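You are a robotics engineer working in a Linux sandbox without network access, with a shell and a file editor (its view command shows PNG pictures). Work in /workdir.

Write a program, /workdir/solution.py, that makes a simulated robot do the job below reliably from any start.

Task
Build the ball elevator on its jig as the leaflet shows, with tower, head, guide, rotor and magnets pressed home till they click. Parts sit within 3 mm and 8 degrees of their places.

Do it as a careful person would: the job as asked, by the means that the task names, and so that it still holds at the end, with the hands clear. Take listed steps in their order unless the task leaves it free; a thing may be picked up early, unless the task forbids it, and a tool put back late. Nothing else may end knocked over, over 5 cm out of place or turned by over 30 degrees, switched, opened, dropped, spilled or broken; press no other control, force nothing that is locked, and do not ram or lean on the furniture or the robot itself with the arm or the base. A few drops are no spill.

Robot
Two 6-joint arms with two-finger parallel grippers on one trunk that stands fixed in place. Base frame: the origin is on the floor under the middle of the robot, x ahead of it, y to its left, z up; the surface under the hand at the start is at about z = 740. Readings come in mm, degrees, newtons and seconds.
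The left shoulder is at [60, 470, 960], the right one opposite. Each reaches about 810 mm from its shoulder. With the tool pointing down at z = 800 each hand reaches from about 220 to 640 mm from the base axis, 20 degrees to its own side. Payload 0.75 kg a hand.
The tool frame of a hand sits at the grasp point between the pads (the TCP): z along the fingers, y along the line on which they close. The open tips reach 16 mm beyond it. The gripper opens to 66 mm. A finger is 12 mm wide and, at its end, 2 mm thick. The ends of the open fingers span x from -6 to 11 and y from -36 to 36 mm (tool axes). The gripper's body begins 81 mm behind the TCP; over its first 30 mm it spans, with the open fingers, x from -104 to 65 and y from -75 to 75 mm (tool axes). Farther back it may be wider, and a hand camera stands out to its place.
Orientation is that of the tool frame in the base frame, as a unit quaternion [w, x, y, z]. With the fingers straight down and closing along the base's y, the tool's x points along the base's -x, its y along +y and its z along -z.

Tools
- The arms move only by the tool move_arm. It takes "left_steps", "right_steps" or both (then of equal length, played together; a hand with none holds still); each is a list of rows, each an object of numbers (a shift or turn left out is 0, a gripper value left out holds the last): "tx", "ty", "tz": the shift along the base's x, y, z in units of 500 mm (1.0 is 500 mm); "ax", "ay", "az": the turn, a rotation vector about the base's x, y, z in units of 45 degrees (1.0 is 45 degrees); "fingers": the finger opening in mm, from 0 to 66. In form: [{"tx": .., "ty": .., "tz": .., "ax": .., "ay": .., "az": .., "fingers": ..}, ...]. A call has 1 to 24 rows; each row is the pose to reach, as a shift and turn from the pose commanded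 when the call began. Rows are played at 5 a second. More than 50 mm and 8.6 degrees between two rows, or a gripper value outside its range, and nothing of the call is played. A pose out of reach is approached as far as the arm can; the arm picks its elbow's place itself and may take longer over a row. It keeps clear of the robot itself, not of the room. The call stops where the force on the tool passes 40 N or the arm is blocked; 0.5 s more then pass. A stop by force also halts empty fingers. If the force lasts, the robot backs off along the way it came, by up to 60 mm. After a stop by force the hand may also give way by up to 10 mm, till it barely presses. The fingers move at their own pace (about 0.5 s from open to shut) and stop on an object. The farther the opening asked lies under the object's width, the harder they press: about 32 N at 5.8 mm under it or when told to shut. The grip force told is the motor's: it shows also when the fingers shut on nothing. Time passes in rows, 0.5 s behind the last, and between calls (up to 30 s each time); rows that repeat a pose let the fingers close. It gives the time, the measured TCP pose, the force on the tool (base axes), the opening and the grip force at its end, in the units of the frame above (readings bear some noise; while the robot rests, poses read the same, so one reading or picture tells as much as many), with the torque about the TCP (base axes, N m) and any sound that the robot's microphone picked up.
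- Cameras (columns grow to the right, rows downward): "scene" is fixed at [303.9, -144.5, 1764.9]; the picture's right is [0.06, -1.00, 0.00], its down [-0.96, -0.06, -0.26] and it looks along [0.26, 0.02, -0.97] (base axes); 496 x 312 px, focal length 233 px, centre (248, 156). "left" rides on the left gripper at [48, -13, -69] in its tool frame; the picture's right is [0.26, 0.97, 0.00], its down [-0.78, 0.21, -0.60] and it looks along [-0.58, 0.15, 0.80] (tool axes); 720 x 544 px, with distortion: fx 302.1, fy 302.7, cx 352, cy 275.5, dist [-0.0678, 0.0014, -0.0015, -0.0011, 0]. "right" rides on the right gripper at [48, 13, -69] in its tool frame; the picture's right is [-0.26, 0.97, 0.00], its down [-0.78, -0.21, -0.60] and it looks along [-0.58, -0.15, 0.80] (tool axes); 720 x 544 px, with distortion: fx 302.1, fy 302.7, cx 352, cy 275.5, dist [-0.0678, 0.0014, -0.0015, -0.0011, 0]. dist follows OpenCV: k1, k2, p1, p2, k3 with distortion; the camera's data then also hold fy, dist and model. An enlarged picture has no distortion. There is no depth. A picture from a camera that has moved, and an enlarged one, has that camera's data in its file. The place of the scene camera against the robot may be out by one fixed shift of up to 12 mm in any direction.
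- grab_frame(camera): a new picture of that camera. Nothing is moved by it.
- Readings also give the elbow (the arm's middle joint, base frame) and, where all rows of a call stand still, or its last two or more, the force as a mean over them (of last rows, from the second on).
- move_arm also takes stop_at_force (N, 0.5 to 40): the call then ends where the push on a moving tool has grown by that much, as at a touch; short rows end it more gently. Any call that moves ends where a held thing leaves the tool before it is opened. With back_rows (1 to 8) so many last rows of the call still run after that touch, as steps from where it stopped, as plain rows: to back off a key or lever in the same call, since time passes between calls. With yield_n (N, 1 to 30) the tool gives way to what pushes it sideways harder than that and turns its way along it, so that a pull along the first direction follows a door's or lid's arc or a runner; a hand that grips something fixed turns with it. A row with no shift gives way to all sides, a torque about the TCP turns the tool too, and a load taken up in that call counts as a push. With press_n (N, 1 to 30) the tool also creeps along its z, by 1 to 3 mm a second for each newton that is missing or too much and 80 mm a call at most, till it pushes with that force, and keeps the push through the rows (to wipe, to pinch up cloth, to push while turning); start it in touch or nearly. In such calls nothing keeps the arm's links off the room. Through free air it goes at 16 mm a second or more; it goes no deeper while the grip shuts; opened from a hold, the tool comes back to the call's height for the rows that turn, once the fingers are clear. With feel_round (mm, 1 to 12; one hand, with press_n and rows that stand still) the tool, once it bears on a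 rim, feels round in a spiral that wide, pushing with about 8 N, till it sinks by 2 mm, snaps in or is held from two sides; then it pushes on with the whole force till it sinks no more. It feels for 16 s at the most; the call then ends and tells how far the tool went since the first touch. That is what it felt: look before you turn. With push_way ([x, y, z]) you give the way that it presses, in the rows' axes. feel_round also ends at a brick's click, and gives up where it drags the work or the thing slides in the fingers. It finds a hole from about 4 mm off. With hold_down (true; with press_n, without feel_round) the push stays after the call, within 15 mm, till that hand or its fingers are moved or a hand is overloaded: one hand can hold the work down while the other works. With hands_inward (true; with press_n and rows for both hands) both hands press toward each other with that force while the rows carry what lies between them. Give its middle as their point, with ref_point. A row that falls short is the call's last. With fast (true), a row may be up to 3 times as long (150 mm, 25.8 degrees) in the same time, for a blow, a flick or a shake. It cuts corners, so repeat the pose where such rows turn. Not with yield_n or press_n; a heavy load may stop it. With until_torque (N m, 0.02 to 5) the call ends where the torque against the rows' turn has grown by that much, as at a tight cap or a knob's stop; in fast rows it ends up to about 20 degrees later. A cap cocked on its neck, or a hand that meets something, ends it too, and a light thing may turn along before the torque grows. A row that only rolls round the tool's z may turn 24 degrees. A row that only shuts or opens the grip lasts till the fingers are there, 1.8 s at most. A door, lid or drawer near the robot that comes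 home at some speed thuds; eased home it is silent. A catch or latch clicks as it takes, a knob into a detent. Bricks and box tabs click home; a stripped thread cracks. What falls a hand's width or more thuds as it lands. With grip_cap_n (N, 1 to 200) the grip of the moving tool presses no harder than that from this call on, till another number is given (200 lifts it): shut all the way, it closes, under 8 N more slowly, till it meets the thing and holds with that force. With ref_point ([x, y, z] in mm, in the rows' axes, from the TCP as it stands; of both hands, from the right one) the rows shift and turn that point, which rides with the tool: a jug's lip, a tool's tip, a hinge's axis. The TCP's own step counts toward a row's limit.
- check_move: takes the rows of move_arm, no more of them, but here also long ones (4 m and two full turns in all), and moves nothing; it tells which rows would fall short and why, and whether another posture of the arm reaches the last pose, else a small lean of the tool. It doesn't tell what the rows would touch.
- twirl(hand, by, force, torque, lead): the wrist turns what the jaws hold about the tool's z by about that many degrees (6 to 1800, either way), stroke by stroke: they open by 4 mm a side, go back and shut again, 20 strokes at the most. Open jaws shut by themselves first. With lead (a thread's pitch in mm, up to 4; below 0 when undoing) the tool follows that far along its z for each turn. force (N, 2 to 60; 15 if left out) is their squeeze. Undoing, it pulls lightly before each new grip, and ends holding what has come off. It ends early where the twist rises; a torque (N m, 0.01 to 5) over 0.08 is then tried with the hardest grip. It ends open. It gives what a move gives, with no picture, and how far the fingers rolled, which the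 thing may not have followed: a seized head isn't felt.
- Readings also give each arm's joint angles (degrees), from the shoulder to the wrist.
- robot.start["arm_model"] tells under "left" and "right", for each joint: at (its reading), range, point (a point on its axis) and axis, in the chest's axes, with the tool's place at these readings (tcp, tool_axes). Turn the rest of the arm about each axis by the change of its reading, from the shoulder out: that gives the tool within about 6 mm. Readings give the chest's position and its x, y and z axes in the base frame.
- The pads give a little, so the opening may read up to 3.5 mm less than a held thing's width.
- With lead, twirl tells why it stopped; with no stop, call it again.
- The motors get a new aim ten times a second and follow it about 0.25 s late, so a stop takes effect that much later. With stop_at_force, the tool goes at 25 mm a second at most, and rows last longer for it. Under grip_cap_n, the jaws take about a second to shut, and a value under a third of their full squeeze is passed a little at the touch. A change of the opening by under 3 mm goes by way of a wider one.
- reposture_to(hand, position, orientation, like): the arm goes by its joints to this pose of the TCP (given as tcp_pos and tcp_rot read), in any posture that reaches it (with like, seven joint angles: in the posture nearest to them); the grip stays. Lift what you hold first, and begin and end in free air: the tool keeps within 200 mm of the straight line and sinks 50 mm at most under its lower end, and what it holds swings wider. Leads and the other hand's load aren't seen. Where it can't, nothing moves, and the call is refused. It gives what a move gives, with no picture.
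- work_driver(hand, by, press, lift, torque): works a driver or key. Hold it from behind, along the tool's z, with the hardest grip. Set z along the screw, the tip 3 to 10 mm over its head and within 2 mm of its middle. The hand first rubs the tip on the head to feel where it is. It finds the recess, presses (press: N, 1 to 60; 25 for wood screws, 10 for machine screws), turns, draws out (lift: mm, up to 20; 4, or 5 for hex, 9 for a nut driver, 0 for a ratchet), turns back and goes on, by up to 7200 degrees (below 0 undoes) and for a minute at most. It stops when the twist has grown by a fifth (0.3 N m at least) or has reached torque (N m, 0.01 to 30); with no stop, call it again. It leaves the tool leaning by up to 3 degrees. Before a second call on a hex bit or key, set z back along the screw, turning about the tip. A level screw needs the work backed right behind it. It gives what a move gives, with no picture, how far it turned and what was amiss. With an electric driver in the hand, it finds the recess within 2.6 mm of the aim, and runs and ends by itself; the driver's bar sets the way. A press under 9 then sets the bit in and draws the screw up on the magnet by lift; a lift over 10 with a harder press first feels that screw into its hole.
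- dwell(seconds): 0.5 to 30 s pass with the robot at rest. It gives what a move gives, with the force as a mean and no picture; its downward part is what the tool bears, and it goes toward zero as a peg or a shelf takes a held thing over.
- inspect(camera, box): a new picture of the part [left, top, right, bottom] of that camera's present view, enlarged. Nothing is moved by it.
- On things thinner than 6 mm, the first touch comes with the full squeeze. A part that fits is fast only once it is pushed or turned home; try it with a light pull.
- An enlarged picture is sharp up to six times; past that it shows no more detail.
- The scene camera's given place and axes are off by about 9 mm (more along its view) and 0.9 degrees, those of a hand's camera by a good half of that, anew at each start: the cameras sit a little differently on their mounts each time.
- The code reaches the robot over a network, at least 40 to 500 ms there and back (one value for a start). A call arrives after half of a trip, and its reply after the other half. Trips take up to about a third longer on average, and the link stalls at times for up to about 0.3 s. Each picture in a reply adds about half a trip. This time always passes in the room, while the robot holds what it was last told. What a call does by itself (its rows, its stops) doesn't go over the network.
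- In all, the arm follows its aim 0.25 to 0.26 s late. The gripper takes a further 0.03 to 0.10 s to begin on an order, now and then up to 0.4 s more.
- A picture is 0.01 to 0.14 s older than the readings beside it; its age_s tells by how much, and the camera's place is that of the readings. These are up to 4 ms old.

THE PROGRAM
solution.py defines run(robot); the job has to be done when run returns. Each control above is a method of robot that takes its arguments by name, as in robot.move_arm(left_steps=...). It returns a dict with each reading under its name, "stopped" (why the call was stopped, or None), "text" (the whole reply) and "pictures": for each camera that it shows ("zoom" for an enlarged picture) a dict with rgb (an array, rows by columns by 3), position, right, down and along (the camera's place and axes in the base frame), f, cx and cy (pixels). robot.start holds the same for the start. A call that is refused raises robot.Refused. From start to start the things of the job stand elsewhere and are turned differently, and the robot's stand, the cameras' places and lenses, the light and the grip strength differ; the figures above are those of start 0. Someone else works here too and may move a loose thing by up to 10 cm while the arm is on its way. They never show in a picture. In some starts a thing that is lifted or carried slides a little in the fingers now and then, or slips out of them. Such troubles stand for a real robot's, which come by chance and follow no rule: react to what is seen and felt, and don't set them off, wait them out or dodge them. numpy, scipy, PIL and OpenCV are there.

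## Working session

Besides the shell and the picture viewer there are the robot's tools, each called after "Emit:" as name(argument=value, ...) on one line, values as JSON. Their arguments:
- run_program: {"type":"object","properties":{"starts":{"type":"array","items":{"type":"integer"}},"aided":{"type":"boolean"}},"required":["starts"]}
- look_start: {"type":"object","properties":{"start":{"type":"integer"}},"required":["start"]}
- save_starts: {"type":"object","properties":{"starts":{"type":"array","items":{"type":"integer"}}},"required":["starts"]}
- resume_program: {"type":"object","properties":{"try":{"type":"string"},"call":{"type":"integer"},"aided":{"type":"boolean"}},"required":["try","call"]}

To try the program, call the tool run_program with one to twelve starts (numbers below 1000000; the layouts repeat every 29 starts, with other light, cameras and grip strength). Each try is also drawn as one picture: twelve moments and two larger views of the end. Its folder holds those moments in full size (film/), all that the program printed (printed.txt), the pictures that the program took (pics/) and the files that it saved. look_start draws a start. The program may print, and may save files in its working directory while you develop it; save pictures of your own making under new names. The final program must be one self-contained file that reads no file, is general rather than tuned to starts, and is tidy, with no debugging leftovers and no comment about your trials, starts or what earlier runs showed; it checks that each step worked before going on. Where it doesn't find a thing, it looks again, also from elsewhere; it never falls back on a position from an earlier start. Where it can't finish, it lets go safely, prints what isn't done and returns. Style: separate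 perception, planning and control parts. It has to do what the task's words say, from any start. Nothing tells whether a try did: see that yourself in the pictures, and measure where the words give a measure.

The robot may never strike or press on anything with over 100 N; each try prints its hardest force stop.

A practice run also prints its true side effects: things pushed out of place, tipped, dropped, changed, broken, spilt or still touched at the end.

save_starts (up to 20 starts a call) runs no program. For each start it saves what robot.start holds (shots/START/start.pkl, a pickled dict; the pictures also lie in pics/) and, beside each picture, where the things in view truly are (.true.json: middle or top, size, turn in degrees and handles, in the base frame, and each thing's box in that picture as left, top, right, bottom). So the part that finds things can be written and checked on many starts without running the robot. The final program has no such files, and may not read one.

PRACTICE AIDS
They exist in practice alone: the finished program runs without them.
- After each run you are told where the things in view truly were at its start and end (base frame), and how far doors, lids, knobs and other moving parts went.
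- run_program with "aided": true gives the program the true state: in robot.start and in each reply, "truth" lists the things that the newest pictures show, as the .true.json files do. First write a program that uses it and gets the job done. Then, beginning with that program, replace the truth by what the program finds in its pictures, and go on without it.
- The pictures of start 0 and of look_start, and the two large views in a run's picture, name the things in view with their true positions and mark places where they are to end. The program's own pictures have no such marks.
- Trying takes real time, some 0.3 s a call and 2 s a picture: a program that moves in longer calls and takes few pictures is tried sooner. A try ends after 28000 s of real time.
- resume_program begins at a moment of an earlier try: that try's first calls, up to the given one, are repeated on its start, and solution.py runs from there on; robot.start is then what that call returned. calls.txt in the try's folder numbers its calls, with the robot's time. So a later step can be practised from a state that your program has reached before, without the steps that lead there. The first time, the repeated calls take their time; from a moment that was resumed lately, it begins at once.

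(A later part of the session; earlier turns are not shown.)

```bash
cd /workdir && cat src/90_job.py src/70_bench.py
```

```text
# ======================================================================================================
# The job
# ======================================================================================================

class Job(Fitter):
    """Goes through the leaflet's steps, checks each, and starts a step over where it went wrong."""

    MOST_ROUNDS, MOST_SETBACKS = 90, 9

    def __init__(self, robot):
        super().__init__(robot)
        self.site, self.sited, self.finished = None, False, False
        self.setbacks, self.unsettled = 0, False
        self.shunned = {kind: np.zeros((2, len(grasps(kind).costs))) for kind in PARTS}
        self.pressed, self.supports = Counter(), {}

    def build(self):
        for _ in range(self.MOST_ROUNDS):
            try:
                save(self, _STATE["calls"])
                self.advance()
            except (Setback, self.rig.robot.Refused) as setback:
                log("SETBACK", setback)
                self.setbacks, self.unsettled = self.setbacks + 1, True
                if self.setbacks > self.MOST_SETBACKS:
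                    raise
            if self.finished:
                return
        raise Setback("too many steps had to be done over")

    def advance(self):
        """Does the next thing that has to be done."""
        if self.site is None:
            self.things, self.jig = [], None
            self.calibrate()
            self.survey()
            self.site, self.unsettled = Site(self.limbs), False
        elif self.unsettled:
            self.recover()
        elif not self.sited and len(self.built) == 1:
            self.site_jig()
        elif loose := self.loose_parts():
            self.mend(loose[0])
        elif steps := self.open_steps():
            self.bring(*steps[0])
        else:
            self.audit((-60, 60))
            if not self.loose_parts() and not self.open_steps():
                for arm in self.arms:
                    self.go(arm, PARKED)
                self.finished = True

    def open_steps(self):
        """The kind, host and seat of each part that is still to go onto what is built, in the leaflet's order."""
        steps = []
        for kind, join in JOINS.items():
            taken = [part.seat[:3, 3] for part in self.built if part.kind == kind]
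            for host in (thing for thing in self.built if thing.kind == join.host):
                seats = [turn(Z * 120 * place) @ join.seat for place in range(PARTS.count(kind))]
                steps += [(kind, host, seat) for seat in sorted(seats, key=lambda seat: (host.T @ seat)[2, 3])
                          if all(norm(seat[:3, 3] - spot) > 20 for spot in taken)]
        return steps

    def site_jig(self):
        """One step towards having the jig where both arms can work on it."""
        path, blockers = self.site.way(self.jig, self.lying)
        carried = [arm.held for arm in self.arms if arm.held]
        if not len(path):
            self.sited = True
        elif carried or blockers:
            part = (carried + blockers)[0]
            self.carry(part, Route(self.limbs, part, None, self.lying, reserved=[Thing("jig", T) for T in path[::4]]))
        else:
            self.slide_jig(path)

    def bring(self, kind, host, seat):
        """Gets a part of this kind into its seat, or one leg of the way there."""
        def candidates():
            return [thing for thing in self.things if thing.kind == kind and thing not in self.built]

        if not candidates():
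            self.search()
        if not candidates():
            raise Setback("the %s can't be found" % kind)
        carried = [arm.held for arm in self.arms if arm.held]
        part = (carried + candidates())[0]
        if part.kind == kind:
            self.carry(part, Route(self.limbs, part, host.T @ seat, self.lying, self.fees(kind)), host)
        else:
            self.carry(part, Route(self.limbs, part, None, self.lying))

    def carry(self, part, route, host=None):
        """Takes a part, unless it is held already, and brings it to the route's next stop."""
        arm = next((arm for arm in self.arms if arm.held is part), None)
        may_fit = arm is None or self.setbacks % 2 == 1
        if arm is None:
            hold = route.first_hold(part.T, self.shunned[part.kind])
            if hold is None:
                return self.rake(part)
            side, index, twist = hold
            arm, tools = self.arms[side], route.holds.tools
            log("PICK", part.kind, arm.hand, tools[index][:3, 2], tools[index][:3, 1], route.holds.widths[index])
            self.shunned[part.kind][side] += 0.5 * (np.abs(tools[:, :3, :3] - tools[index, :3, :3]).max((1, 2)) < 0.3) * (self.setbacks > 0)
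            self.pick(arm, part, twist, tools[index], route.holds.widths[index])
        goal, final = route.goal(arm.limb, arm.in_hand, arm.opening, may_fit)
        if final:
            self.insert(arm, host, inverse(host.T) @ goal)
            self.audit((0,))
            if part in self.built:
                self.setbacks = 0
        else:
            log("SET DOWN", goal[:3, 3])
            self.set_down(arm, goal)

    def audit(self, asides):
        """Looks at the elevator with both cameras. A part that isn't on it after all is looked for."""
        top = max(apply(thing.T, thing.shape.corners)[:, 2].max() for thing in self.built)
        middle = np.r_[self.jig.centre[:2], (top + TABLE) / 2]
        views = [self.view(arm, middle, 85, self.towards(arm, middle, 35, aside), 230, 25)
                 for aside in asides for arm in self.arms if not arm.held]
        supports = self.supports = fit_elevator(views, self.built)
        log("audit", self.rig.catches, *["%s %d z%.1f %.1f/%.0f" % (p.kind[:3], 100 * supports.get(p, -.01), difference(p.seat, p.local)[2], *gap(p.seat, p.local)) for p in self.built[1:]])
        for view in views: keep("audit", view, *self.built)
        if supports.get(self.jig, 1) < 0.45:
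            raise Setback("the elevator isn't where it was")
        gone = [part for part in self.built[1:] if supports.get(part, 1) < 0.42
                and all(supports.get(rider, 0) < 0.42 for rider in self.built if part in rider.chain())]
        if gone and len(asides) < 3:
            return self.audit((-55, 10, 55))
        for part in gone:
            self.forget(part)
        for _ in PARTS:
            found = [find_in_seat(views, *step, self.built) for step in self.open_steps() if step[0] in self.missing()]
            if not any(found):
                break
            self.things.append(next(filter(None, found)))
        if gone:
            self.search_near(self.jig.centre)

    def owed(self):
        """How many of the parts on the elevator haven't been heard to click."""
        return sum(JOINS[part.kind].clicks for part in self.built[1:]) - self.rig.catches

    def faults(self):
        """How far each part stands out of its seat, where 1 is as much as is let pass; what the head shuts in is left out."""
        shut_in = ("motor", "cover") * any(part.kind == "head" for part in self.built)
        return {part: max(np.divide(gap(part.seat, part.local), (2.2, 6))) * (self.supports.get(part, 0) > 0.5)
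                for part in self.built[1:] if part.kind not in shut_in}

    def loose_parts(self):
        """The parts that stand out of their seats and, while a click is owed, all that click; the worst first."""
        faults = self.faults()
        loose = [part for part, fault in faults.items()
                 if fault > 1 and self.pressed[part] < 3 or self.owed() > 0 and JOINS[part.kind].clicks and self.pressed[part] < 1]
        return sorted(loose, key=lambda part: self.pressed[part] - faults[part] - 10 * (part.kind == "foot"))

    def mend(self, part):
        carried = [arm.held for arm in self.arms if arm.held]
        if carried:
            return self.carry(carried[0], Route(self.limbs, carried[0], None, self.lying))
        self.pressed[part] += 1
        self.press(part)
        self.audit((0,))
        if self.owed() <= 0 and max(self.faults().values(), default=0) < 1:
            self.pressed.clear()

    def recover(self):
        """Gets the hands clear after a setback, and finds the jig and any dropped part anew."""
        for arm in self.arms:
            if arm.clasped:
                self.rig.relax(arm)
                self.let_go(arm)
        dropped = []
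        for arm in self.arms:
            if arm.held:
                self.rig.grip(arm, 0)
                if arm.opening < 2:
                    arm.held.local = arm.tool @ arm.in_hand
                    dropped.append(arm.held)
                    self.things.remove(arm.held)
                    arm.held = None
        before = self.jig.T
        self.locate_jig()
        self.sited &= np.less(gap(before, self.jig.T), (15, 8)).all()
        self.unsettled = False
        if len(self.built) > 1:
            self.audit((-40, 40))
        for part in dropped:
            self.search_near(part.centre)

    def give_up(self):
        """Puts down what is carried, lets go of the rest and takes the hands away, as far as that can be done."""
        for arm in self.arms:
            with suppress(Exception):
                if arm.clasped:
                    self.let_go(arm)
                if arm.held:
                    self.set_down(arm, Route(self.limbs, arm.held, None, self.lying).goal(arm.limb, arm.in_hand, arm.opening, False)[0])
            with suppress(Exception):
                self.go(arm, PARKED)

    def shortcomings(self):
        parts = self.built[1:]
        lacks = ["%d %s not in" % (count, kind) for kind, count in (Counter(PARTS) - Counter(part.kind for part in parts)).items()]
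        lacks += ["the %s is out of its seat" % part.kind for part, fault in self.faults().items() if fault > 1.35]
        return lacks + ["a click wasn't heard"] * (self.owed() > 0)


def run(robot):
    job = Job(robot)
    try:
        job.build()
    except Exception as error:
        print("Stopped:", error)
        job.give_up()
    lacks = job.shortcomings()
    print("Not done: " + "; ".join(lacks) if lacks else "The ball elevator is built.")

# ======================================================================================================
# Getting about the bench and looking round it
# ======================================================================================================

PARKED = np.array([8, -18, 102, 0, 88, 0.0])


def cone(direction, spread, rings=2):
    """A direction, and others round it up to so many degrees off."""
    axes = axes_from(direction, (0.61, 0.79, 0.02))
    return np.vstack([direction] + [heading(np.arange(6 * k) * 60 / k, 90 - spread * k / rings) @ axes.T
                                    for k in range(1, rings + 1)])


class Bench:
    """The robot together with what it knows of the things before it."""

    def __init__(self, robot):
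        self.rig = Rig(robot)
        self.arms = list(self.rig.arms.values())
        self.limbs = [arm.limb for arm in self.arms]
        self.map = Map(self.limbs)
        self.things, self.jig, self.margin = [], None, 70.0

    @property
    def built(self):
        """The jig and the parts that are on it."""
        return [thing for thing in self.things if self.jig in thing.chain()]

    @property
    def lying(self):
        return [thing for thing in self.things if all(thing is not arm.held for arm in self.arms)]

    def space(self, arm, without=(), other=True):
        """What this arm has to keep clear of."""
        neighbour = self.rig.other(arm)
        balls = arm_balls(neighbour.limb, neighbour.q, neighbour.balls()) if other else None
        return Space([thing for thing in self.lying if thing not in without], balls)

    def go(self, arm, goal, fingers=None):
        """Takes an arm to a posture by a free way; the other one is parked if it is in the way."""
        stations = find_path(arm.limb, arm.q, goal, arm.balls(), self.space(arm), self.margin)
        neighbour = self.rig.other(arm)
        crowded = Space([], arm_balls(neighbour.limb, neighbour.q, neighbour.balls())).clearance(arm.limb, goal, arm.balls()) \
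            < Space([]).clearance(arm.limb, goal, arm.balls(), 8)
        if (stations is None or crowded) and effort(neighbour.q, PARKED) > 0.2 and neighbour.clasped is None:
            self.go(neighbour, PARKED)
            stations = find_path(arm.limb, arm.q, goal, arm.balls(), self.space(arm), self.margin)
        if stations is None:
            raise Setback("no free way for the %s arm" % arm.hand)
        self.rig.follow(arm, joined(stations, 10), fingers=fingers)

    def view(self, arm, target, radius, direction, distance, spread=20, roll=None):
        """A picture round the target, taken from about this direction and distance."""
        postures, directions = lookouts(arm.limb, target, cone(unit(direction), spread), distance * np.array([0.85, 1, 1.15]))
        away = norm(apply_each(arm.limb.tool(postures), arm.limb.mount[:3, 3]) - target, axis=1)
        costs = effort(postures, arm.q) + angle_between(directions, direction) / 12 + 4 * np.abs(away / distance - 1)
        if roll is not None:
            costs += np.abs(postures[:, 5] - roll) / 15
        spots = target + np.vstack([0 * Z, heading(range(0, 360, 60)) * min(radius or 0, 50) / 2])
        screens = [thing for thing in self.lying if thing.kind in PARTS and (radius or np.inf) < norm(thing.centre - target) < 200]
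        costs += 8 * hidden_shares(spots, directions, screens)
        index = first_clear(arm.limb, postures, costs, arm.balls(), self.space(arm, other=False), self.margin)
        if index is None:
            raise Setback("no place to look from")
        neighbour = self.rig.other(arm)
        sight = np.pad(target + np.outer(np.linspace(0, away[index], 8), directions[index]), ((0, 0), (0, 1)))
        if Space([], arm_balls(neighbour.limb, neighbour.q, neighbour.balls())).gaps(sight, 60, False).min() < 60:
            self.go(neighbour, PARKED)
        self.go(arm, postures[index])
        return self.rig.look(arm, target, radius)

    def towards(self, arm, target, elevation, aside=0.0):
        """A direction from the target that leans towards the arm's shoulder."""
        back = arm.limb.shoulder - target
        return heading(np.arctan2(back[1], back[0]) / RAD + aside, elevation)

    def calibrate(self):
        """Finds each camera's seat from its own fingers, then the joints' offsets from views of the jig."""
        for arm in self.arms:
            shots = []
            for opening, aside in ((16, -15), (WIDE_OPEN, 15)):
                self.rig.grip(arm, opening)
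                shots.append((self.view(arm, MIDDLE, None, self.towards(arm, MIDDLE, 60, aside), 380), arm.opening))
            mount, covariance, support = fit_mount(arm.limb, shots)
            self.map.seat_camera(arm.limb, mount, covariance)
            log("mount", arm.hand, arm.limb.errors[12:], support)
            for view, _ in shots:
                self.sight_jig(view)
            if self.jig is None:
                self.spot_jig(arm, MIDDLE)
            for elevation, aside, distance, roll in ((65, 0, 300, 0), (80, 0, 250, 110), (45, 0, 260, -30),
                                                     (55, 75, 230, -110), (55, -75, 230, 60), (30, 10, 240, 0)):
                try:
                    direction = self.towards(arm, self.jig.centre, elevation, aside)
                    self.sight_jig(self.view(arm, self.jig.centre, 125, direction, distance, roll=roll))
                except Setback as setback:
                    log("skipped", setback)
                self.margin = 45.0
            self.margin = 70.0
            self.go(arm, PARKED)
        self.map.solve()

    def sight_jig(self, view, afresh=False):
        """Notes the jig in the map if the view shows it, and tells whether it does."""
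        view.camera.local = view.limb.camera(view.reading)
        view.screens[0].local = inverse(view.limb.mount)
        found = find_jig(view, [(part.kind, inverse(self.jig.T) @ part.T) for part in self.built[1:]])
        if found is None:
            keep("nojig", view)
            return False
        T, traces = found
        if self.jig is None:
            self.jig, afresh = Thing("jig", T), True
            self.things.append(self.jig)
        if afresh:
            self.jig.local = pose(np.r_[T[:2, 3], TABLE], axes_from(Z, T[:3, 1]))
            self.map.add(self.jig)
        if np.greater(gap(self.jig.T, T), (80, 20)).any():
            return False
        self.map.note(view, self.jig, T, traces)
        self.map.solve(keep_open=True)
        return True

    def spot_jig(self, arm, around):
        for step, aside in ((0 * X, 0), (0 * X, 60), (100 * X, -40), (-100 * X, 40), (120 * Y, 0), (-120 * Y, 0)):
            if self.sight_jig(self.view(arm, around + step, 220, self.towards(arm, around + step, 72, aside), 400), True):
                return
        raise Setback("the jig can't be found")

    def locate_jig(self):
        """Finds the jig anew, from high up."""
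        self.margin = 70.0
        try:
            self.spot_jig(self.nearest_arm(self.jig.centre), self.jig.centre)
            for arm, aside in itertools.product(self.arms, (45, -45)):
                self.sight_jig(self.view(arm, self.jig.centre, 115, self.towards(arm, self.jig.centre, 55, aside), 280))
        finally:
            self.margin = 22.0
            self.map.solve()
        log("jig at", self.jig.T[:2, 3], turn_of(self.jig.T)[2])

    def nearest_arm(self, point):
        """The arm that suits a look at this point: a free one, and then the nearer one."""
        return min(self.arms, key=lambda arm: norm(arm.limb.shoulder - point) + 1000 * (arm.held is not None))

    def missing(self):
        kinds = [thing.kind for thing in self.things]
        return [kind for kind in dict.fromkeys(PARTS) if kinds.count(kind) < PARTS.count(kind)]

    def sweep(self, aside=0.0):
        """Views that together cover the table."""
        views = []
        for arm in self.arms:
            for x, y in ((590, 90), (340, 90), (340, 290), (590, 290), (580, 470), (340, 460)):
                target = np.array([x, y * SIDE[arm.hand] - 20, TABLE])
                try:
                    views.append(self.view(arm, target, 165, self.towards(arm, target, 72, aside), 300))
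                except Setback as setback:
                    log("skipped", setback)
            self.go(arm, PARKED)
        return views

    def survey(self):
        """Finds the leaflet, the table, the trays and then the parts."""
        back = np.array([760, -40, TABLE + 90])
        self.things.append(find_leaflet([self.view(arm, back, None, self.towards(arm, back, 35, 20 * SIDE[arm.hand]), 520)
                                         for arm in reversed(self.arms)]))
        views = self.sweep()
        self.things += find_furniture(views)
        self.margin = 45.0
        self.follow_clues(views)
        self.search()
        self.margin = 22.0

    def search(self):
        """Looks all over the table for the missing parts."""
        for aside in (40, -40):
            if self.missing():
                self.follow_clues(self.sweep(aside))

    def search_near(self, point):
        arm, place = self.nearest_arm(point), np.r_[point[:2], TABLE]
        if self.missing():
            self.follow_clues([self.view(arm, place, 165, self.towards(arm, place, 68, aside), 300) for aside in (0, 70, -70)])

    def forget(self, thing):
        self.things = [other for other in self.things if thing not in other.chain()]
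        self.map.drop(thing)

    def lose(self, thing):
        """Forgets a part that isn't where it was, and looks for it."""
        self.forget(thing)
        self.search_near(thing.centre)

    def follow_clues(self, views):
        """Takes a close look at each place where these views show something unknown, till all parts are found."""
        clues, puzzles = Clues(views, self.lying), []
        while self.missing() and len(puzzles) < 6:
            place, mark = clues.take()
            log("clue", place, mark)
            if mark < 0.22:
                break
            thing = self.identify(place, unusual=len(self.missing()) < 2)
            if thing is None:
                puzzles.append(place)
            else:
                clues.explain(thing)
        for place, aside in itertools.product(puzzles[:3], (50, -50)):
            if self.missing():
                self.identify(place, aside, unusual=True)

    def identify(self, place, aside=0.0, unusual=False):
        """The missing part that lies at this place, if any; it joins the known things."""
        arm = self.nearest_arm(place)
        try:
            wide = self.view(arm, place, 115, self.towards(arm, place, 68, aside), 240)
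        except Setback:
            return None
        close, found = self.rig.look(arm, place, 48), []
        keep("wide", wide, place=place), keep("close", close, place=place)
        green = green_middle(wide, place)
        for kind in self.missing():
            shape = SHAPES[kind]
            spot, reach = (green, 0.4 * shape.radius + 5) if shape.colour == "green" else (place, 0.9 * shape.radius + 5)
            if spot is not None:
                view = wide if shape.radius > 35 else close
                score, thing = guesses(view, kind, spot, self.things, reach, unusual)[0]
                taken = any(other.distance(apply(thing.T, (shape.skin + shape.centre) / 2)).min() < 0
                            for other in self.things if other.kind in PARTS)
                log("   try", kind, score, looks_like(view, thing), taken)
                if score > 0.45 and not taken and (shape.colour == "green" or looks_like(view, thing)):
                    found.append((score - 0.3 * (kind == "magnet"), thing))
        for _, thing in sorted(found, key=first, reverse=True)[:2]:
            self.things.append(thing)
            if self.pinpoint(thing):
                return thing
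            self.things.remove(thing)
        return None

    def pinpoint(self, thing):
        """Looks at a loose part from three sides and settles its pose; tells whether it is there."""
        arm, views = self.nearest_arm(thing.centre), []
        for elevation, aside in ((72, 0), (50, 65), (50, -65)):
            direction = self.towards(arm, thing.centre, elevation, aside)
            views.append(self.view(arm, thing.centre, thing.shape.radius + 12, direction, 170 + thing.shape.radius, 30))
        score, T = best_pose(views, thing, self.things)
        resting, *spreads = at_rest(thing.kind, T, self.things)
        log("pinpoint", thing.kind, score, spreads, resting[:3, 3], "rise", resting[2, 3] - T[2, 3])
        for view in views:
            keep("pin", view, Thing(thing.kind, T))
        if score < SURE[thing.kind]:
            return False
        thing.local = resting
        self.map.add(thing, *spreads)
        for view in views:
            seen = Thing(thing.kind, T)
            traces, _ = fit([(view, seen)], [seen], [Tie(seen, (1, 1))], (1.2, 0.7), self.near(thing), 150)
            self.map.note(view, thing, seen.T, traces)
        self.map.solve()
        return True

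    def near(self, thing):
        return [other for other in self.lying
                if other is not thing and other.kind in PARTS and norm(other.centre - thing.centre) < 150]
```

```bash
cd /workdir && cat src/60_control.py src/50_space.py
```

```text
# ======================================================================================================
# Control: moving the soft arms, and taking pictures
# ======================================================================================================

SAG = np.array([0, 0.13, 0.14, 0.56, 0.25, 0])          # degrees that a joint sinks per N m of the arm's weight
STICK = np.array([0.14, 0.35, 0.2, 0.06, 0.08, 0.1])    # degrees that a joint trails its aim through friction
DRAG = np.array([0, 0.085, 0.04, 0.05, 0.03, 0])        # and how many more per N m
STIFFNESS = np.array([2.0, 4.3, 4.5, 1.3, 1.5, 0.3])    # N m per degree
JITTER = np.array([0.06, 0.1, 0.12, 0.12, 0.11, 0.14])  # degrees by which a joint misses by chance
FINELY = {"yield_n": 30}                                # such calls follow their rows most exactly


def camera_pose(picture):
    u, _, v = np.linalg.svd(np.stack([picture["right"], picture["down"], picture["along"]], 1))
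    return pose(picture["position"], u @ v)


class Arm:
    """What one arm reads, what it was last told, and what it holds."""

    def __init__(self, hand, start):
        self.hand = hand
        self.chain = Chain(hand, np.round(np.add(start["chest position"], start["arm_model"][hand]["point"][1])))
        self.read(start)
        self.aim = self.reading - 0.8 * SAG * self.chain.loads(self.reading)
        self.lens = {key: value for key, value in start["pictures"][hand].items() if key != "rgb"}
        self.picture_size = np.array(start["pictures"][hand]["rgb"].shape[1::-1])
        self.limb = Limb(hand, self.chain.shoulder, inverse(self.chain.tool(self.reading)) @ camera_pose(self.lens))
        self.stick, self.doubt = STICK.copy(), np.multiply.outer((STICK + 0.05) ** 2, np.diag([1, 0.3]))
        self.bias = np.eye(4)                  # how far its reckoning is off the map, where it stands
        self.held, self.in_hand = None, None   # a part that it carries, and that part's pose in the tool frame
        self.clasped = None                    # a thing that it grips where it stands

    def read(self, reply):
        """Takes the readings; the joint angles are sharpened with the tool's pose, which is told more finely."""
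        angles = np.delete(reply[self.hand + "_joint angles"], 2)
        told = pose(reply[self.hand + "_tcp_pos"], Rotation.from_quat(np.roll(reply[self.hand + "_tcp_rot"], -1)).as_matrix())
        J = self.chain.rates(angles)
        weighted = J.T * np.repeat([1, 0.2], 3)
        self.reading = angles + np.linalg.solve(weighted @ J + 5 * np.eye(6), weighted @ difference(self.chain.tool(angles), told))
        self.opening = reply[self.hand + "_gripper_width"]
        self.force = np.array(reply.get(self.hand + "_mean force", reply[self.hand + "_contact_force"]))

    @property
    def q(self):
        return self.limb.true(self.reading)

    @property
    def tool(self):
        return self.limb.tool(self.q)

    def balls(self):
        return hand_balls(self.limb, self.opening, None if self.held is None else (self.held.shape, self.in_hand))

    def resting_aim(self, postures):
        """The aims under which the joints stay in these postures without straining against their friction."""
        readings = self.limb.reading(postures)
        return readings - SAG * self.limb.loads(readings)

    def rows_along(self, path, speed):
        """Postures along a dense path, one for each row, and the way (-1 to 1) that each joint last turned."""
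        tools = self.limb.tool(path)
        turns = Rotation.from_matrix(tools[1:, :3, :3] @ np.swapaxes(tools[:-1, :3, :3], 1, 2)).magnitude() / RAD
        shifts, steps = norm(np.diff(tools[:, :3, 3], axis=0), axis=1), np.diff(path, axis=0)
        progress = np.r_[0, np.cumsum(np.max([shifts / speed * 5, turns / 6.5, np.abs(steps).max(1) / 11], 0) + 1e-9)]
        paces = np.cumsum(np.r_[0.5, np.ones(int(progress[-1])), 0.5, 0])
        rows = np.array([np.interp(paces / paces[-1] * progress[-1], progress, joint) for joint in path.T]).T
        ways = [np.zeros(6)]
        for step in np.diff(np.vstack([path[0], rows]), axis=0):
            ways.append(np.clip(ways[-1] + step / 0.05, -1, 1))
        return rows, np.array(ways[1:])

    def moving_aim(self, postures, ways):
        """The aims under which the joints, turning these ways, just get to these postures."""
        return self.resting_aim(postures) + ways * (self.stick + DRAG * np.abs(self.limb.loads(postures)))

    def learn(self, goal, way, span):
        """Shares out what a move of so many degrees through free air missed between each joint's aim and its friction."""
        miss = np.clip(self.q - goal, -3, 3)
        self.doubt += np.diag([0.03 ** 2 + min(0.01 * span, 0.4) ** 2, 0.005 ** 2 + min(0.002 * span, 0.03) ** 2])
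        rates = np.stack([np.ones(6), -way], 1) * ((np.abs(way) > 0.9) | (np.abs(miss) > 0.3))[:, None]
        spread = np.einsum("jab,jb->ja", self.doubt, rates)
        gain = spread / ((spread * rates).sum(1) + JITTER ** 2)[:, None]
        self.doubt -= gain[:, :, None] * spread[:, None]
        self.aim, self.stick = self.aim + gain[:, 0] * miss, np.clip(self.stick + gain[:, 1] * miss, -STICK, 3 * STICK)

    def joint_step(self, tool, way):
        """How far each joint turns as the tool goes this way from a pose, and how firmly (-1 to 1) it has to lean for that."""
        step = self.limb.posture(pose(way) @ tool) - self.limb.posture(tool)
        return step, np.clip(step / 0.04, -1, 1)

    def bearing_aim(self, tool, way, force, point):
        """The aim for a pose that is met moving this way, with this push at this point (all in the base frame)."""
        _, places, axes = self.limb.links(self.q)
        torques = np.cross(axes, point - places) @ force / 1000
        return self.moving_aim(self.limb.posture(tool), self.joint_step(tool, way)[1]) + torques / STIFFNESS


class Rig:
    """Both arms and their cameras."""

    def __init__(self, robot):
        self.robot, self.arms = robot, {hand: Arm(hand, robot.start) for hand in HANDS}
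        self.catches = 0   # how many catches have been heard to take, less those heard to let go

    def other(self, arm):
        return self.arms[other_hand(arm.hand)]

    def listen(self, reply):
        heard = str(reply.get("heard"))
        self.catches += heard.count("snap") + heard.count("click") - heard.count("pop")
        return reply

    def play(self, moves, fingers=None, **options):
        """Plays rows of joint aims for one arm or both; steps that are too long for a row are split."""
        moves = {arm: np.vstack([arm.aim, aims]) for arm, aims in moves.items()}
        lengths = np.max([[max(np.divide(gap(a, b), (47, 8.2))) for a, b in itertools.pairwise(arm.chain.tool(aims))]
                          for arm, aims in moves.items()], 0)
        times = np.concatenate([k + np.arange(1, n + 1) / n for k, n in enumerate(lengths.astype(int) + 1)])
        for chunk in np.array_split(times, (len(times) + 23) // 24):
            rows = {arm: np.array([np.interp(chunk, np.arange(len(aims)), joint) for joint in aims.T]).T
                    for arm, aims in moves.items()}
            steps = {arm.hand + "_steps": self.steps(arm, rows[arm], fingers) for arm in moves}
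            reply = self.listen(self.robot.move_arm(**steps, **options))
            stopped = reply["stopped"]
            for arm in self.arms.values():
                arm.read(reply)
            for arm in moves:
                arm.aim = arm.reading - 0.8 * SAG * arm.limb.loads(arm.reading) if stopped else rows[arm][-1]
                arm.doubt[:, 0, 0] += bool(stopped)
            if stopped:
                raise Setback(stopped)

    @staticmethod
    def steps(arm, rows, fingers):
        origin, steps = arm.chain.tool(arm.aim), []
        for T in arm.chain.tool(rows):
            numbers = np.r_[(T[:3, 3] - origin[:3, 3]) / 500, turn_of(T @ inverse(origin)) / 45].round(7).tolist()
            steps.append(dict(zip(("tx", "ty", "tz", "ax", "ay", "az"), numbers)))
            if fingers is not None:
                steps[-1]["fingers"] = float(fingers)
        return steps

    def follow(self, arm, path, speed=190.0, fingers=None, free=True, **options):
        """Moves along a dense path of postures and leaves the joints at rest."""
        rows, ways = arm.rows_along(path, speed)
        self.play({arm: np.vstack([arm.moving_aim(rows, ways), arm.resting_aim(rows[-1])])}, fingers, **options)
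        if free:
            arm.learn(path[-1], ways[-1], norm(path[-1] - path[0]))

    def run_up(self, arm, tool, way, afresh):
        """Draws back a little and comes to a pose moving this way, ready to go on.

        Each joint thus meets the pose from a known side, which makes its friction repeat. The wrist's roll comes last,
        since a turn that ends a move is played less exactly than the rest.
        """
        goal, (step, ways) = arm.limb.posture(tool), arm.joint_step(tool, way)
        sides = np.where(step < 0, -1, 1)
        rows = np.repeat([arm.moving_aim(goal - 1.2 * step - 0.1 * sides, -1.35 * sides), arm.moving_aim(goal, sides),
                          arm.moving_aim(goal, ways)], 2, axis=0)
        rows[:-1, 5] -= 1.3 * sides[5]
        self.play({arm: rows}, **FINELY)
        arm.learn(goal, sides, 15 * afresh)

    def nudge(self, arm, by):
        """Shifts the aim a little without turning it."""
        tool = arm.chain.tool(arm.aim)
        by = arm.chain.tool(arm.aim + arm.joint_step(arm.tool, by)[0])[:3, 3] - tool[:3, 3]
        self.play({arm: [arm.chain.posture(pose(share * by) @ tool) for share in (0.4, 0.75, 1)]}, **FINELY)

    def ease(self, aims):
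        """Takes the aims of one arm or both to new ones close by."""
        self.play({arm: [0.15 * arm.aim + 0.85 * aim, aim] for arm, aim in aims.items()}, **FINELY)

    def relax(self, *arms):
        """Takes all strain out of the joints."""
        self.ease({arm: arm.resting_aim(arm.q) for arm in arms})

    def slide(self, arm, tool, speed=60.0, free=True):
        """Takes the tool to a pose along a straight line."""
        path = straight(arm.limb, arm.tool, tool)
        if np.abs(np.diff(path, axis=0)).max() > 15 or arm.limb.room(path).min() < -8:
            raise Setback("the %s arm can't go straight there" % arm.hand)
        self.follow(arm, path, speed, free=free, **FINELY)

    def haul(self, arm, tools):
        """Takes the tool through these poses against a steady drag, leaning into it as far as it lags."""
        lead, opening = np.zeros(6), arm.opening
        for tool in list(tools) + [tools[-1]] * 2:
            goal = arm.limb.posture(tool)
            self.play({arm: np.linspace(arm.aim, arm.moving_aim(goal, np.sign(goal - arm.q)) + lead, 4)[1:]})
            lead = np.clip(lead + 0.5 * (goal - arm.q), -4, 4)
            distance, angle = gap(arm.tool, tool)
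            log("   try h", "%.0f/%.0f/%.0f/%.0fN" % (distance, angle, arm.opening, norm(arm.force)))
            if distance > 25 or angle > 12 or not -3 < arm.opening - opening < 7:
                break
        self.relax(arm)

    def settle(self, arm, tool, way, tolerances, frame, tries):
        """Runs up to a pose till a frame that rides on the tool is within these six tolerances, or something is in the way."""
        short = 0.0
        for count in range(tries):
            self.run_up(arm, tool, way, count == 0)
            miss = difference(tool @ frame, arm.tool @ frame)
            log("   try t", str(miss[:3].round(1).tolist()).replace(" ", "").replace("0.", ".")[1:-1])
            before, short = short, ((tool - arm.tool) @ frame)[:3, 3] @ way
            if norm(miss / tolerances) < 1 + 0.1 * count or min(before, short) > 1.8 and short > 0.7 * before:
                break

    def grip(self, arm, opening, **options):
        self.play({arm: [arm.aim] * 2}, float(np.clip(opening, 0, WIDE_OPEN)), **options)

    def look(self, arm, target=None, radius=None):
        """A picture from the arm's camera: all that it sees, or enlarged round a ball."""
        lens, size = arm.lens, arm.picture_size
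        middle, half = size / 2, size / 2
        if radius is not None:
            local = apply(inverse(arm.limb.camera(arm.reading)), target)
            flat = local[:2] / max(local[2], 1.0)
            shrink = 1 + lens["dist"][0] * min(flat @ flat, 3)
            zoom = np.clip(size[1] / 2 / (lens["f"] * radius * norm(local) / max(local[2], 1.0) ** 2), 1, 6)
            half = size / 2 / zoom
            middle = np.clip((lens["cx"], lens["cy"]) + lens["f"] * shrink * flat, half, size - half)
        box_ = np.rint(np.r_[middle - half, middle + half]).astype(int).tolist()
        picture = self.listen(self.robot.inspect(camera=arm.hand, box=box_))["pictures"]["zoom"]
        arm.reading = arm.chain.posture(camera_pose(picture) @ inverse(arm.limb.told_mount))
        camera, other = Body(arm.limb.camera(arm.reading)), self.other(arm)
        screens = [Body(inverse(arm.limb.mount), finger_shape(round(arm.opening)), camera),
                   Body(other.tool, finger_shape(round(other.opening))), Body(other.tool, HAND_BODY)]
        return View(picture, camera, arm.limb, arm.reading, screens)


# ======================================================================================================
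# Planning: free space, paths and places to look from
# ======================================================================================================

def blocks(*sizes, turns=(0,)):
    """Boxes (x0, x1, y0, y1, z0, z1), each repeated at these turns about z, as their poses and half sizes."""
    sizes = np.reshape(sizes, (-1, 3, 2))
    return [(turn(Z * angle) @ pose(size.mean(1)), np.ptp(size, axis=1) / 2) for size in sizes for angle in turns]


TRAY_BULK = blocks((-110, 110, -110, 110, -20, 4)) + blocks((107, 110, -110, 110, 0, 10), turns=(0, 90, 180, 270))
BULK = {
    "jig": blocks((-75, 75, -55, 55, 0, 9)) + blocks((45, 75, -55, 55, 0, 14), (-75, 75, 29.5, 55, 0, 14), turns=(0, 180)),
    "foot": blocks((-34, 45, -29, 29, 0, 14), (-45, -34, -20, 20, 0, 14)),
    "tower": blocks((-14.5, 14.5, -21, 21, 0, 62.3), (-10, 10, -14, 14, -9.3, 0)),
    "cover": blocks((0, 2.7, -13, 13, 0, 34), (0, 9.4, -13, 13, 23.4, 34)),
    "motor": blocks((0, 13.5, -8, 8, -8, 8), (13.5, 33.4, -10, 10, -8, 8), (-10.3, 0, -2, 2, -2, 2)),
    "head": blocks((-11.5, 11.5, -21, 21, -8, 20), (-14, 12.5, -17, 17, 20, 38), (-21.5, 15, -16, 24, 38, 56.8)),
    "guide": blocks((-20, 10, -7.5, 5.9, 0, 13.2), (-27, -16, -14, 0, 0, 13.2), (-31, -22, -28, -12, 0, 13.2),
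                    (-8, 8, -4, 4, -8, 0)),
    "rotor": blocks((0, 42, -5, 5, 0, 9.6), (40.5, 55.5, -7.5, 7.5, 0, 9.6), (0, 8, -5, 5, 0, 22.7), turns=(0, 120, 240)),
    "magnet": blocks((-5, 5, -5, 5, 0, 15)),
    "dark tray": TRAY_BULK + blocks((64, 77, 35.5, 73, 0, 19)),
    "white tray": TRAY_BULK + blocks((24, 86, 38, 90, 0, 13), *((x - 8, x + 8, y - 8, y + 8, 0, 9) for x, y in RINGS)),
    "leaflet": [(shift(-29, 0, 132) @ turn(Y * 27) @ shift(15), np.array([20, 214, 152]))],
    "table": blocks((-600, 400, -700, -615, 0, 900), (390, 500, -700, 900, 0, 900), (-200, 400, 740, 1200, 0, 150)),
}
PLATFORM = (pose((0, 0, 700)), np.array([178, 640, 136]))
FAR = 40.0


def finger_points():
    """Points all over one finger's end."""
    tip, root = FINGER_END[[0, 7]], FINGER_END[[8, 15]]
    points = []
    for share in (0, 0.06, 0.13, 0.22, 0.33, 0.46, 0.62, 0.8, 1):
        low, high = tip + share * (root - tip)
        xs, ys = (np.linspace(low[k], high[k], int((high[k] - low[k]) / (4.5 + 6 * share)) + 2) for k in (0, 1))
        points += [(x, y, low[2], 0) for x in xs for y in ys if x in xs[[0, -1]] or y in ys[[0, -1]]]
    return np.array(points)


FINGER_BALLS = np.vstack([finger_points(), [(x, 15, -45, 14) for x in (-12, 2, 15)], [(x, 12, -68, 14) for x in (-10, 8)]])
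BODY_BALLS = np.array([(-2, y, -91, 21) for y in (-59, -36, -12, 12, 36, 59)] + [(0, 0, z, 36) for z in (-130, -165, -200)]
                      + [(x, y, z, 22) for x, z in ((-93, -114), (-72, -122)) for y in (-8, 8)] + [(-48, 0, -122, 20)])


def hand_balls(limb, opening, load=None):
    """The gripper as balls (x, y, z, radius) in the tool frame, with a load given as its shape and pose in the hand."""
    finger = FINGER_BALLS + (0, opening / 2, 0, 0)
    balls = [finger, finger * (1, -1, 1, 1), BODY_BALLS]
    if limb is not None:
        balls += [np.r_[apply(limb.mount, (0, 0, -14)), 15], np.r_[apply(limb.mount, (0, 22, -6)), 13]]
    if load is not None:
        balls.append(np.pad(apply(load[1], load[0].skin), ((0, 0), (0, 1))))
    return np.vstack(balls)


def placed(balls, tools):
    """The balls for each of a stack of tool poses."""
    centres = balls[:, :3] @ np.swapaxes(tools[:, :3, :3], 1, 2) + tools[:, None, :3, 3]
    return np.concatenate([centres, np.broadcast_to(balls[:, 3:], centres.shape[:2] + (1,))], -1).astype(np.float32)


def link_balls(places):
    """Upper arm and forearm as balls, for a stack of joint places."""
    share = np.linspace(0, 1, 7)[:, None]
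    centres = np.concatenate([places[:, k, None] * (1 - share) + places[:, k + 1, None] * share for k in (1, 2)], 1)
    return np.concatenate([centres, np.broadcast_to(np.repeat([55, 38], 7)[:, None], centres.shape[:2] + (1,))], -1)


def box_distance(points, T, half):
    beyond = np.abs((points - T[:3, 3]) @ T[:3, :3]) - half
    return norm(np.maximum(beyond, 0), axis=-1) + np.minimum(beyond.max(-1), 0)


class Space:
    """What an arm has to keep clear of: the table, the robot's platform, these things, and the other arm's balls."""

    def __init__(self, things, balls=None):
        self.groups = []
        for boxes in [[PLATFORM]] + [[(thing.T @ T, half) for T, half in BULK[thing.kind]] for thing in things]:
            middles, spans = np.array([T[:3, 3] for T, _ in boxes]), np.array([np.abs(T[:3, :3]) @ h for T, h in boxes])
            self.groups.append(((middles - spans).min(0), (middles + spans).max(0), boxes))
        self.balls = None if balls is None else np.vstack([balls[balls[:, 3] > 0], balls[balls[:, 3] == 0][::2] + (0, 0, 0, 3)])

    def gaps(self, balls, enough=FAR, table=True):
        """The clearance of each ball; more than enough isn't told."""
        flat = balls.reshape(-1, 4)
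        (x, y, z), reach = np.ascontiguousarray(flat[:, :3].T), flat[:, 3] + enough
        gaps = np.minimum(z - flat[:, 3] - TABLE * table, enough)
        for low, high, boxes in self.groups:
            near = np.flatnonzero((z - reach < high[2]) & (x + reach > low[0]) & (x - reach < high[0])
                                  & (y + reach > low[1]) & (y - reach < high[1]))
            if len(near):
                distance = np.min([box_distance(flat[near, :3], T, half) for T, half in boxes], 0)
                gaps[near] = np.minimum(gaps[near], distance - flat[near, 3])
        if self.balls is not None:
            for radius in np.unique(self.balls[:, 3]):
                centres = self.balls[self.balls[:, 3] == radius, :3]
                near = np.flatnonzero((y + reach + radius > centres[:, 1].min()) & (y - reach - radius < centres[:, 1].max())
                                      & (z + reach + radius > centres[:, 2].min()))
                distance = cKDTree(centres).query(flat[near, :3])[0] - radius
                gaps[near] = np.minimum(gaps[near], distance - flat[near, 3])
        return gaps.reshape(balls.shape[:-1])

    def clearance(self, limb, postures, balls, enough=FAR):
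        """The least clearance of the arm in each posture; its bulky parts are asked to keep a little more."""
        tools, places, _ = limb.links(np.atleast_2d(postures))
        hand = placed(balls, tools)
        both = np.concatenate([hand, np.float32(link_balls(places)[:, 4:])], 1)
        extra = 0.3 * both[0, :, 3]
        both[..., 3] += extra
        housing = hand[:, balls[:, 0] < -60]
        forearm = unit(places[:, 2] - places[:, 3])[:, None]
        away = housing[..., :3] - places[:, None, 3]
        own = norm(away - forearm * np.maximum((away * forearm).sum(-1, keepdims=True), 0), axis=-1) - housing[..., 3]
        return np.where(own.min(1) < 42, -1.0, self.gaps(both, enough).min(1))


def arm_balls(limb, q, balls):
    """A whole arm as balls in the base frame."""
    tools, places, _ = limb.links(q[None])
    return np.vstack([placed(balls, tools)[0], link_balls(places)[0]])


def joined(stations, step):
    """Postures along straight joint moves through the stations, so close that the hand moves about step mm."""
    path = [stations[0][None]]
    for a, b in zip(stations, stations[1:]):
        count = int(np.abs(b - a) @ (9, 9, 7, 3, 3.5, 1.8) / 1.5 / step) + 1
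        path.append(a + (b - a) * np.arange(1, count + 1)[:, None] / count)
    return np.vstack(path)


def straight(limb, start, end, step=2.0):
    """Postures that take the tool along a straight line from one pose to another."""
    change = difference(start, end)
    shares = np.linspace(0, 1, int(max(norm(change[:3]), 2 * norm(change[3:])) / step) + 2)
    return limb.posture(np.array([nudged(start, change * share) for share in shares]))


def find_path(limb, start, goal, balls, space, margin=22.0):
    """Stations of a free way between two postures, or None. It tries the direct way, then ever higher ones."""
    ends = np.minimum(space.clearance(limb, [start, goal], balls, margin), margin) - 1.5
    tips = limb.tool(np.array([start, goal]))[:, :3, 3]

    def free(stations):
        path = joined(stations, 10)
        away = norm(limb.tool(path)[:, None, :3, 3] - tips, axis=-1)
        needed = np.minimum((ends + 0.2 * away).min(1), margin - 1)
        return (space.clearance(limb, path, balls, margin) >= needed).all()

    def raised(q, by):
        return np.clip(q + np.multiply(by, (0, -1, 0.3, 0, 0, 0)), JOINT_LOW - 6, JOINT_HIGH + 6)

    ways = [[]] + [[raised(start, a), raised(goal, b)] for a, b in
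                   sorted(itertools.product((0, 6, 14, 25, 40), repeat=2), key=sum)[1:]]
    chance = np.random.default_rng(0)
    for _ in range(60):
        between = start + (goal - start) * chance.uniform(0, 1, 6)
        between[[1, 2, 4]] = chance.uniform((-35, 80, 30), (10, 120, 85))
        ways.append([raised(start, chance.uniform(0, 25)), between, raised(goal, chance.uniform(0, 25))])
    return next(([start] + way + [goal] for way in ways if free([start] + way + [goal])), None)


def lookouts(limb, target, directions, distances, rolls=range(0, 360, 30)):
    """Postures in which the camera sees the target clear of the fingers, and the direction to the camera in each."""
    directions = np.reshape(directions, (-1, 1, 1, 3))
    sights = poses(target + directions * np.reshape(distances, (-1, 1, 1)), axes_from(-directions, (0.6, 0.8, 0.01)))
    aside = turn(X * -22) @ inverse(limb.mount)
    postures = limb.posture(sights @ poses(np.zeros(3), spin(2, np.array(rolls, float))) @ aside)
    good = limb.room(postures) > 3
    return postures[good], np.broadcast_to(directions, good.shape + (3,))[good]


def hidden_shares(spots, directions, screens):
    """For each direction, the share of the spots that these bodies hide from there."""
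    distinct, index = np.unique(directions, axis=0, return_inverse=True)
    return np.array([np.any([screen.hides(spots, spots[0] + 250 * direction, 0) for screen in screens], 0).mean()
                     for direction in distinct])[index]


def effort(a, b):
    """About how many seconds a move between postures takes."""
    return norm((a - b) * (1.5, 1.5, 1.2, 0.8, 1, 0.8), axis=-1) / 40


def first_clear(limb, postures, costs, balls, space, margin):
    """The index of the cheapest posture that keeps the margin, or None."""
    order = np.argsort(costs)
    for batch in np.array_split(order, len(order) // 60 + 1):
        if len(batch):
            clear = space.clearance(limb, postures[batch], balls, margin + 1) >= margin
            if clear.any():
                return batch[clear.argmax()]
    return None
```

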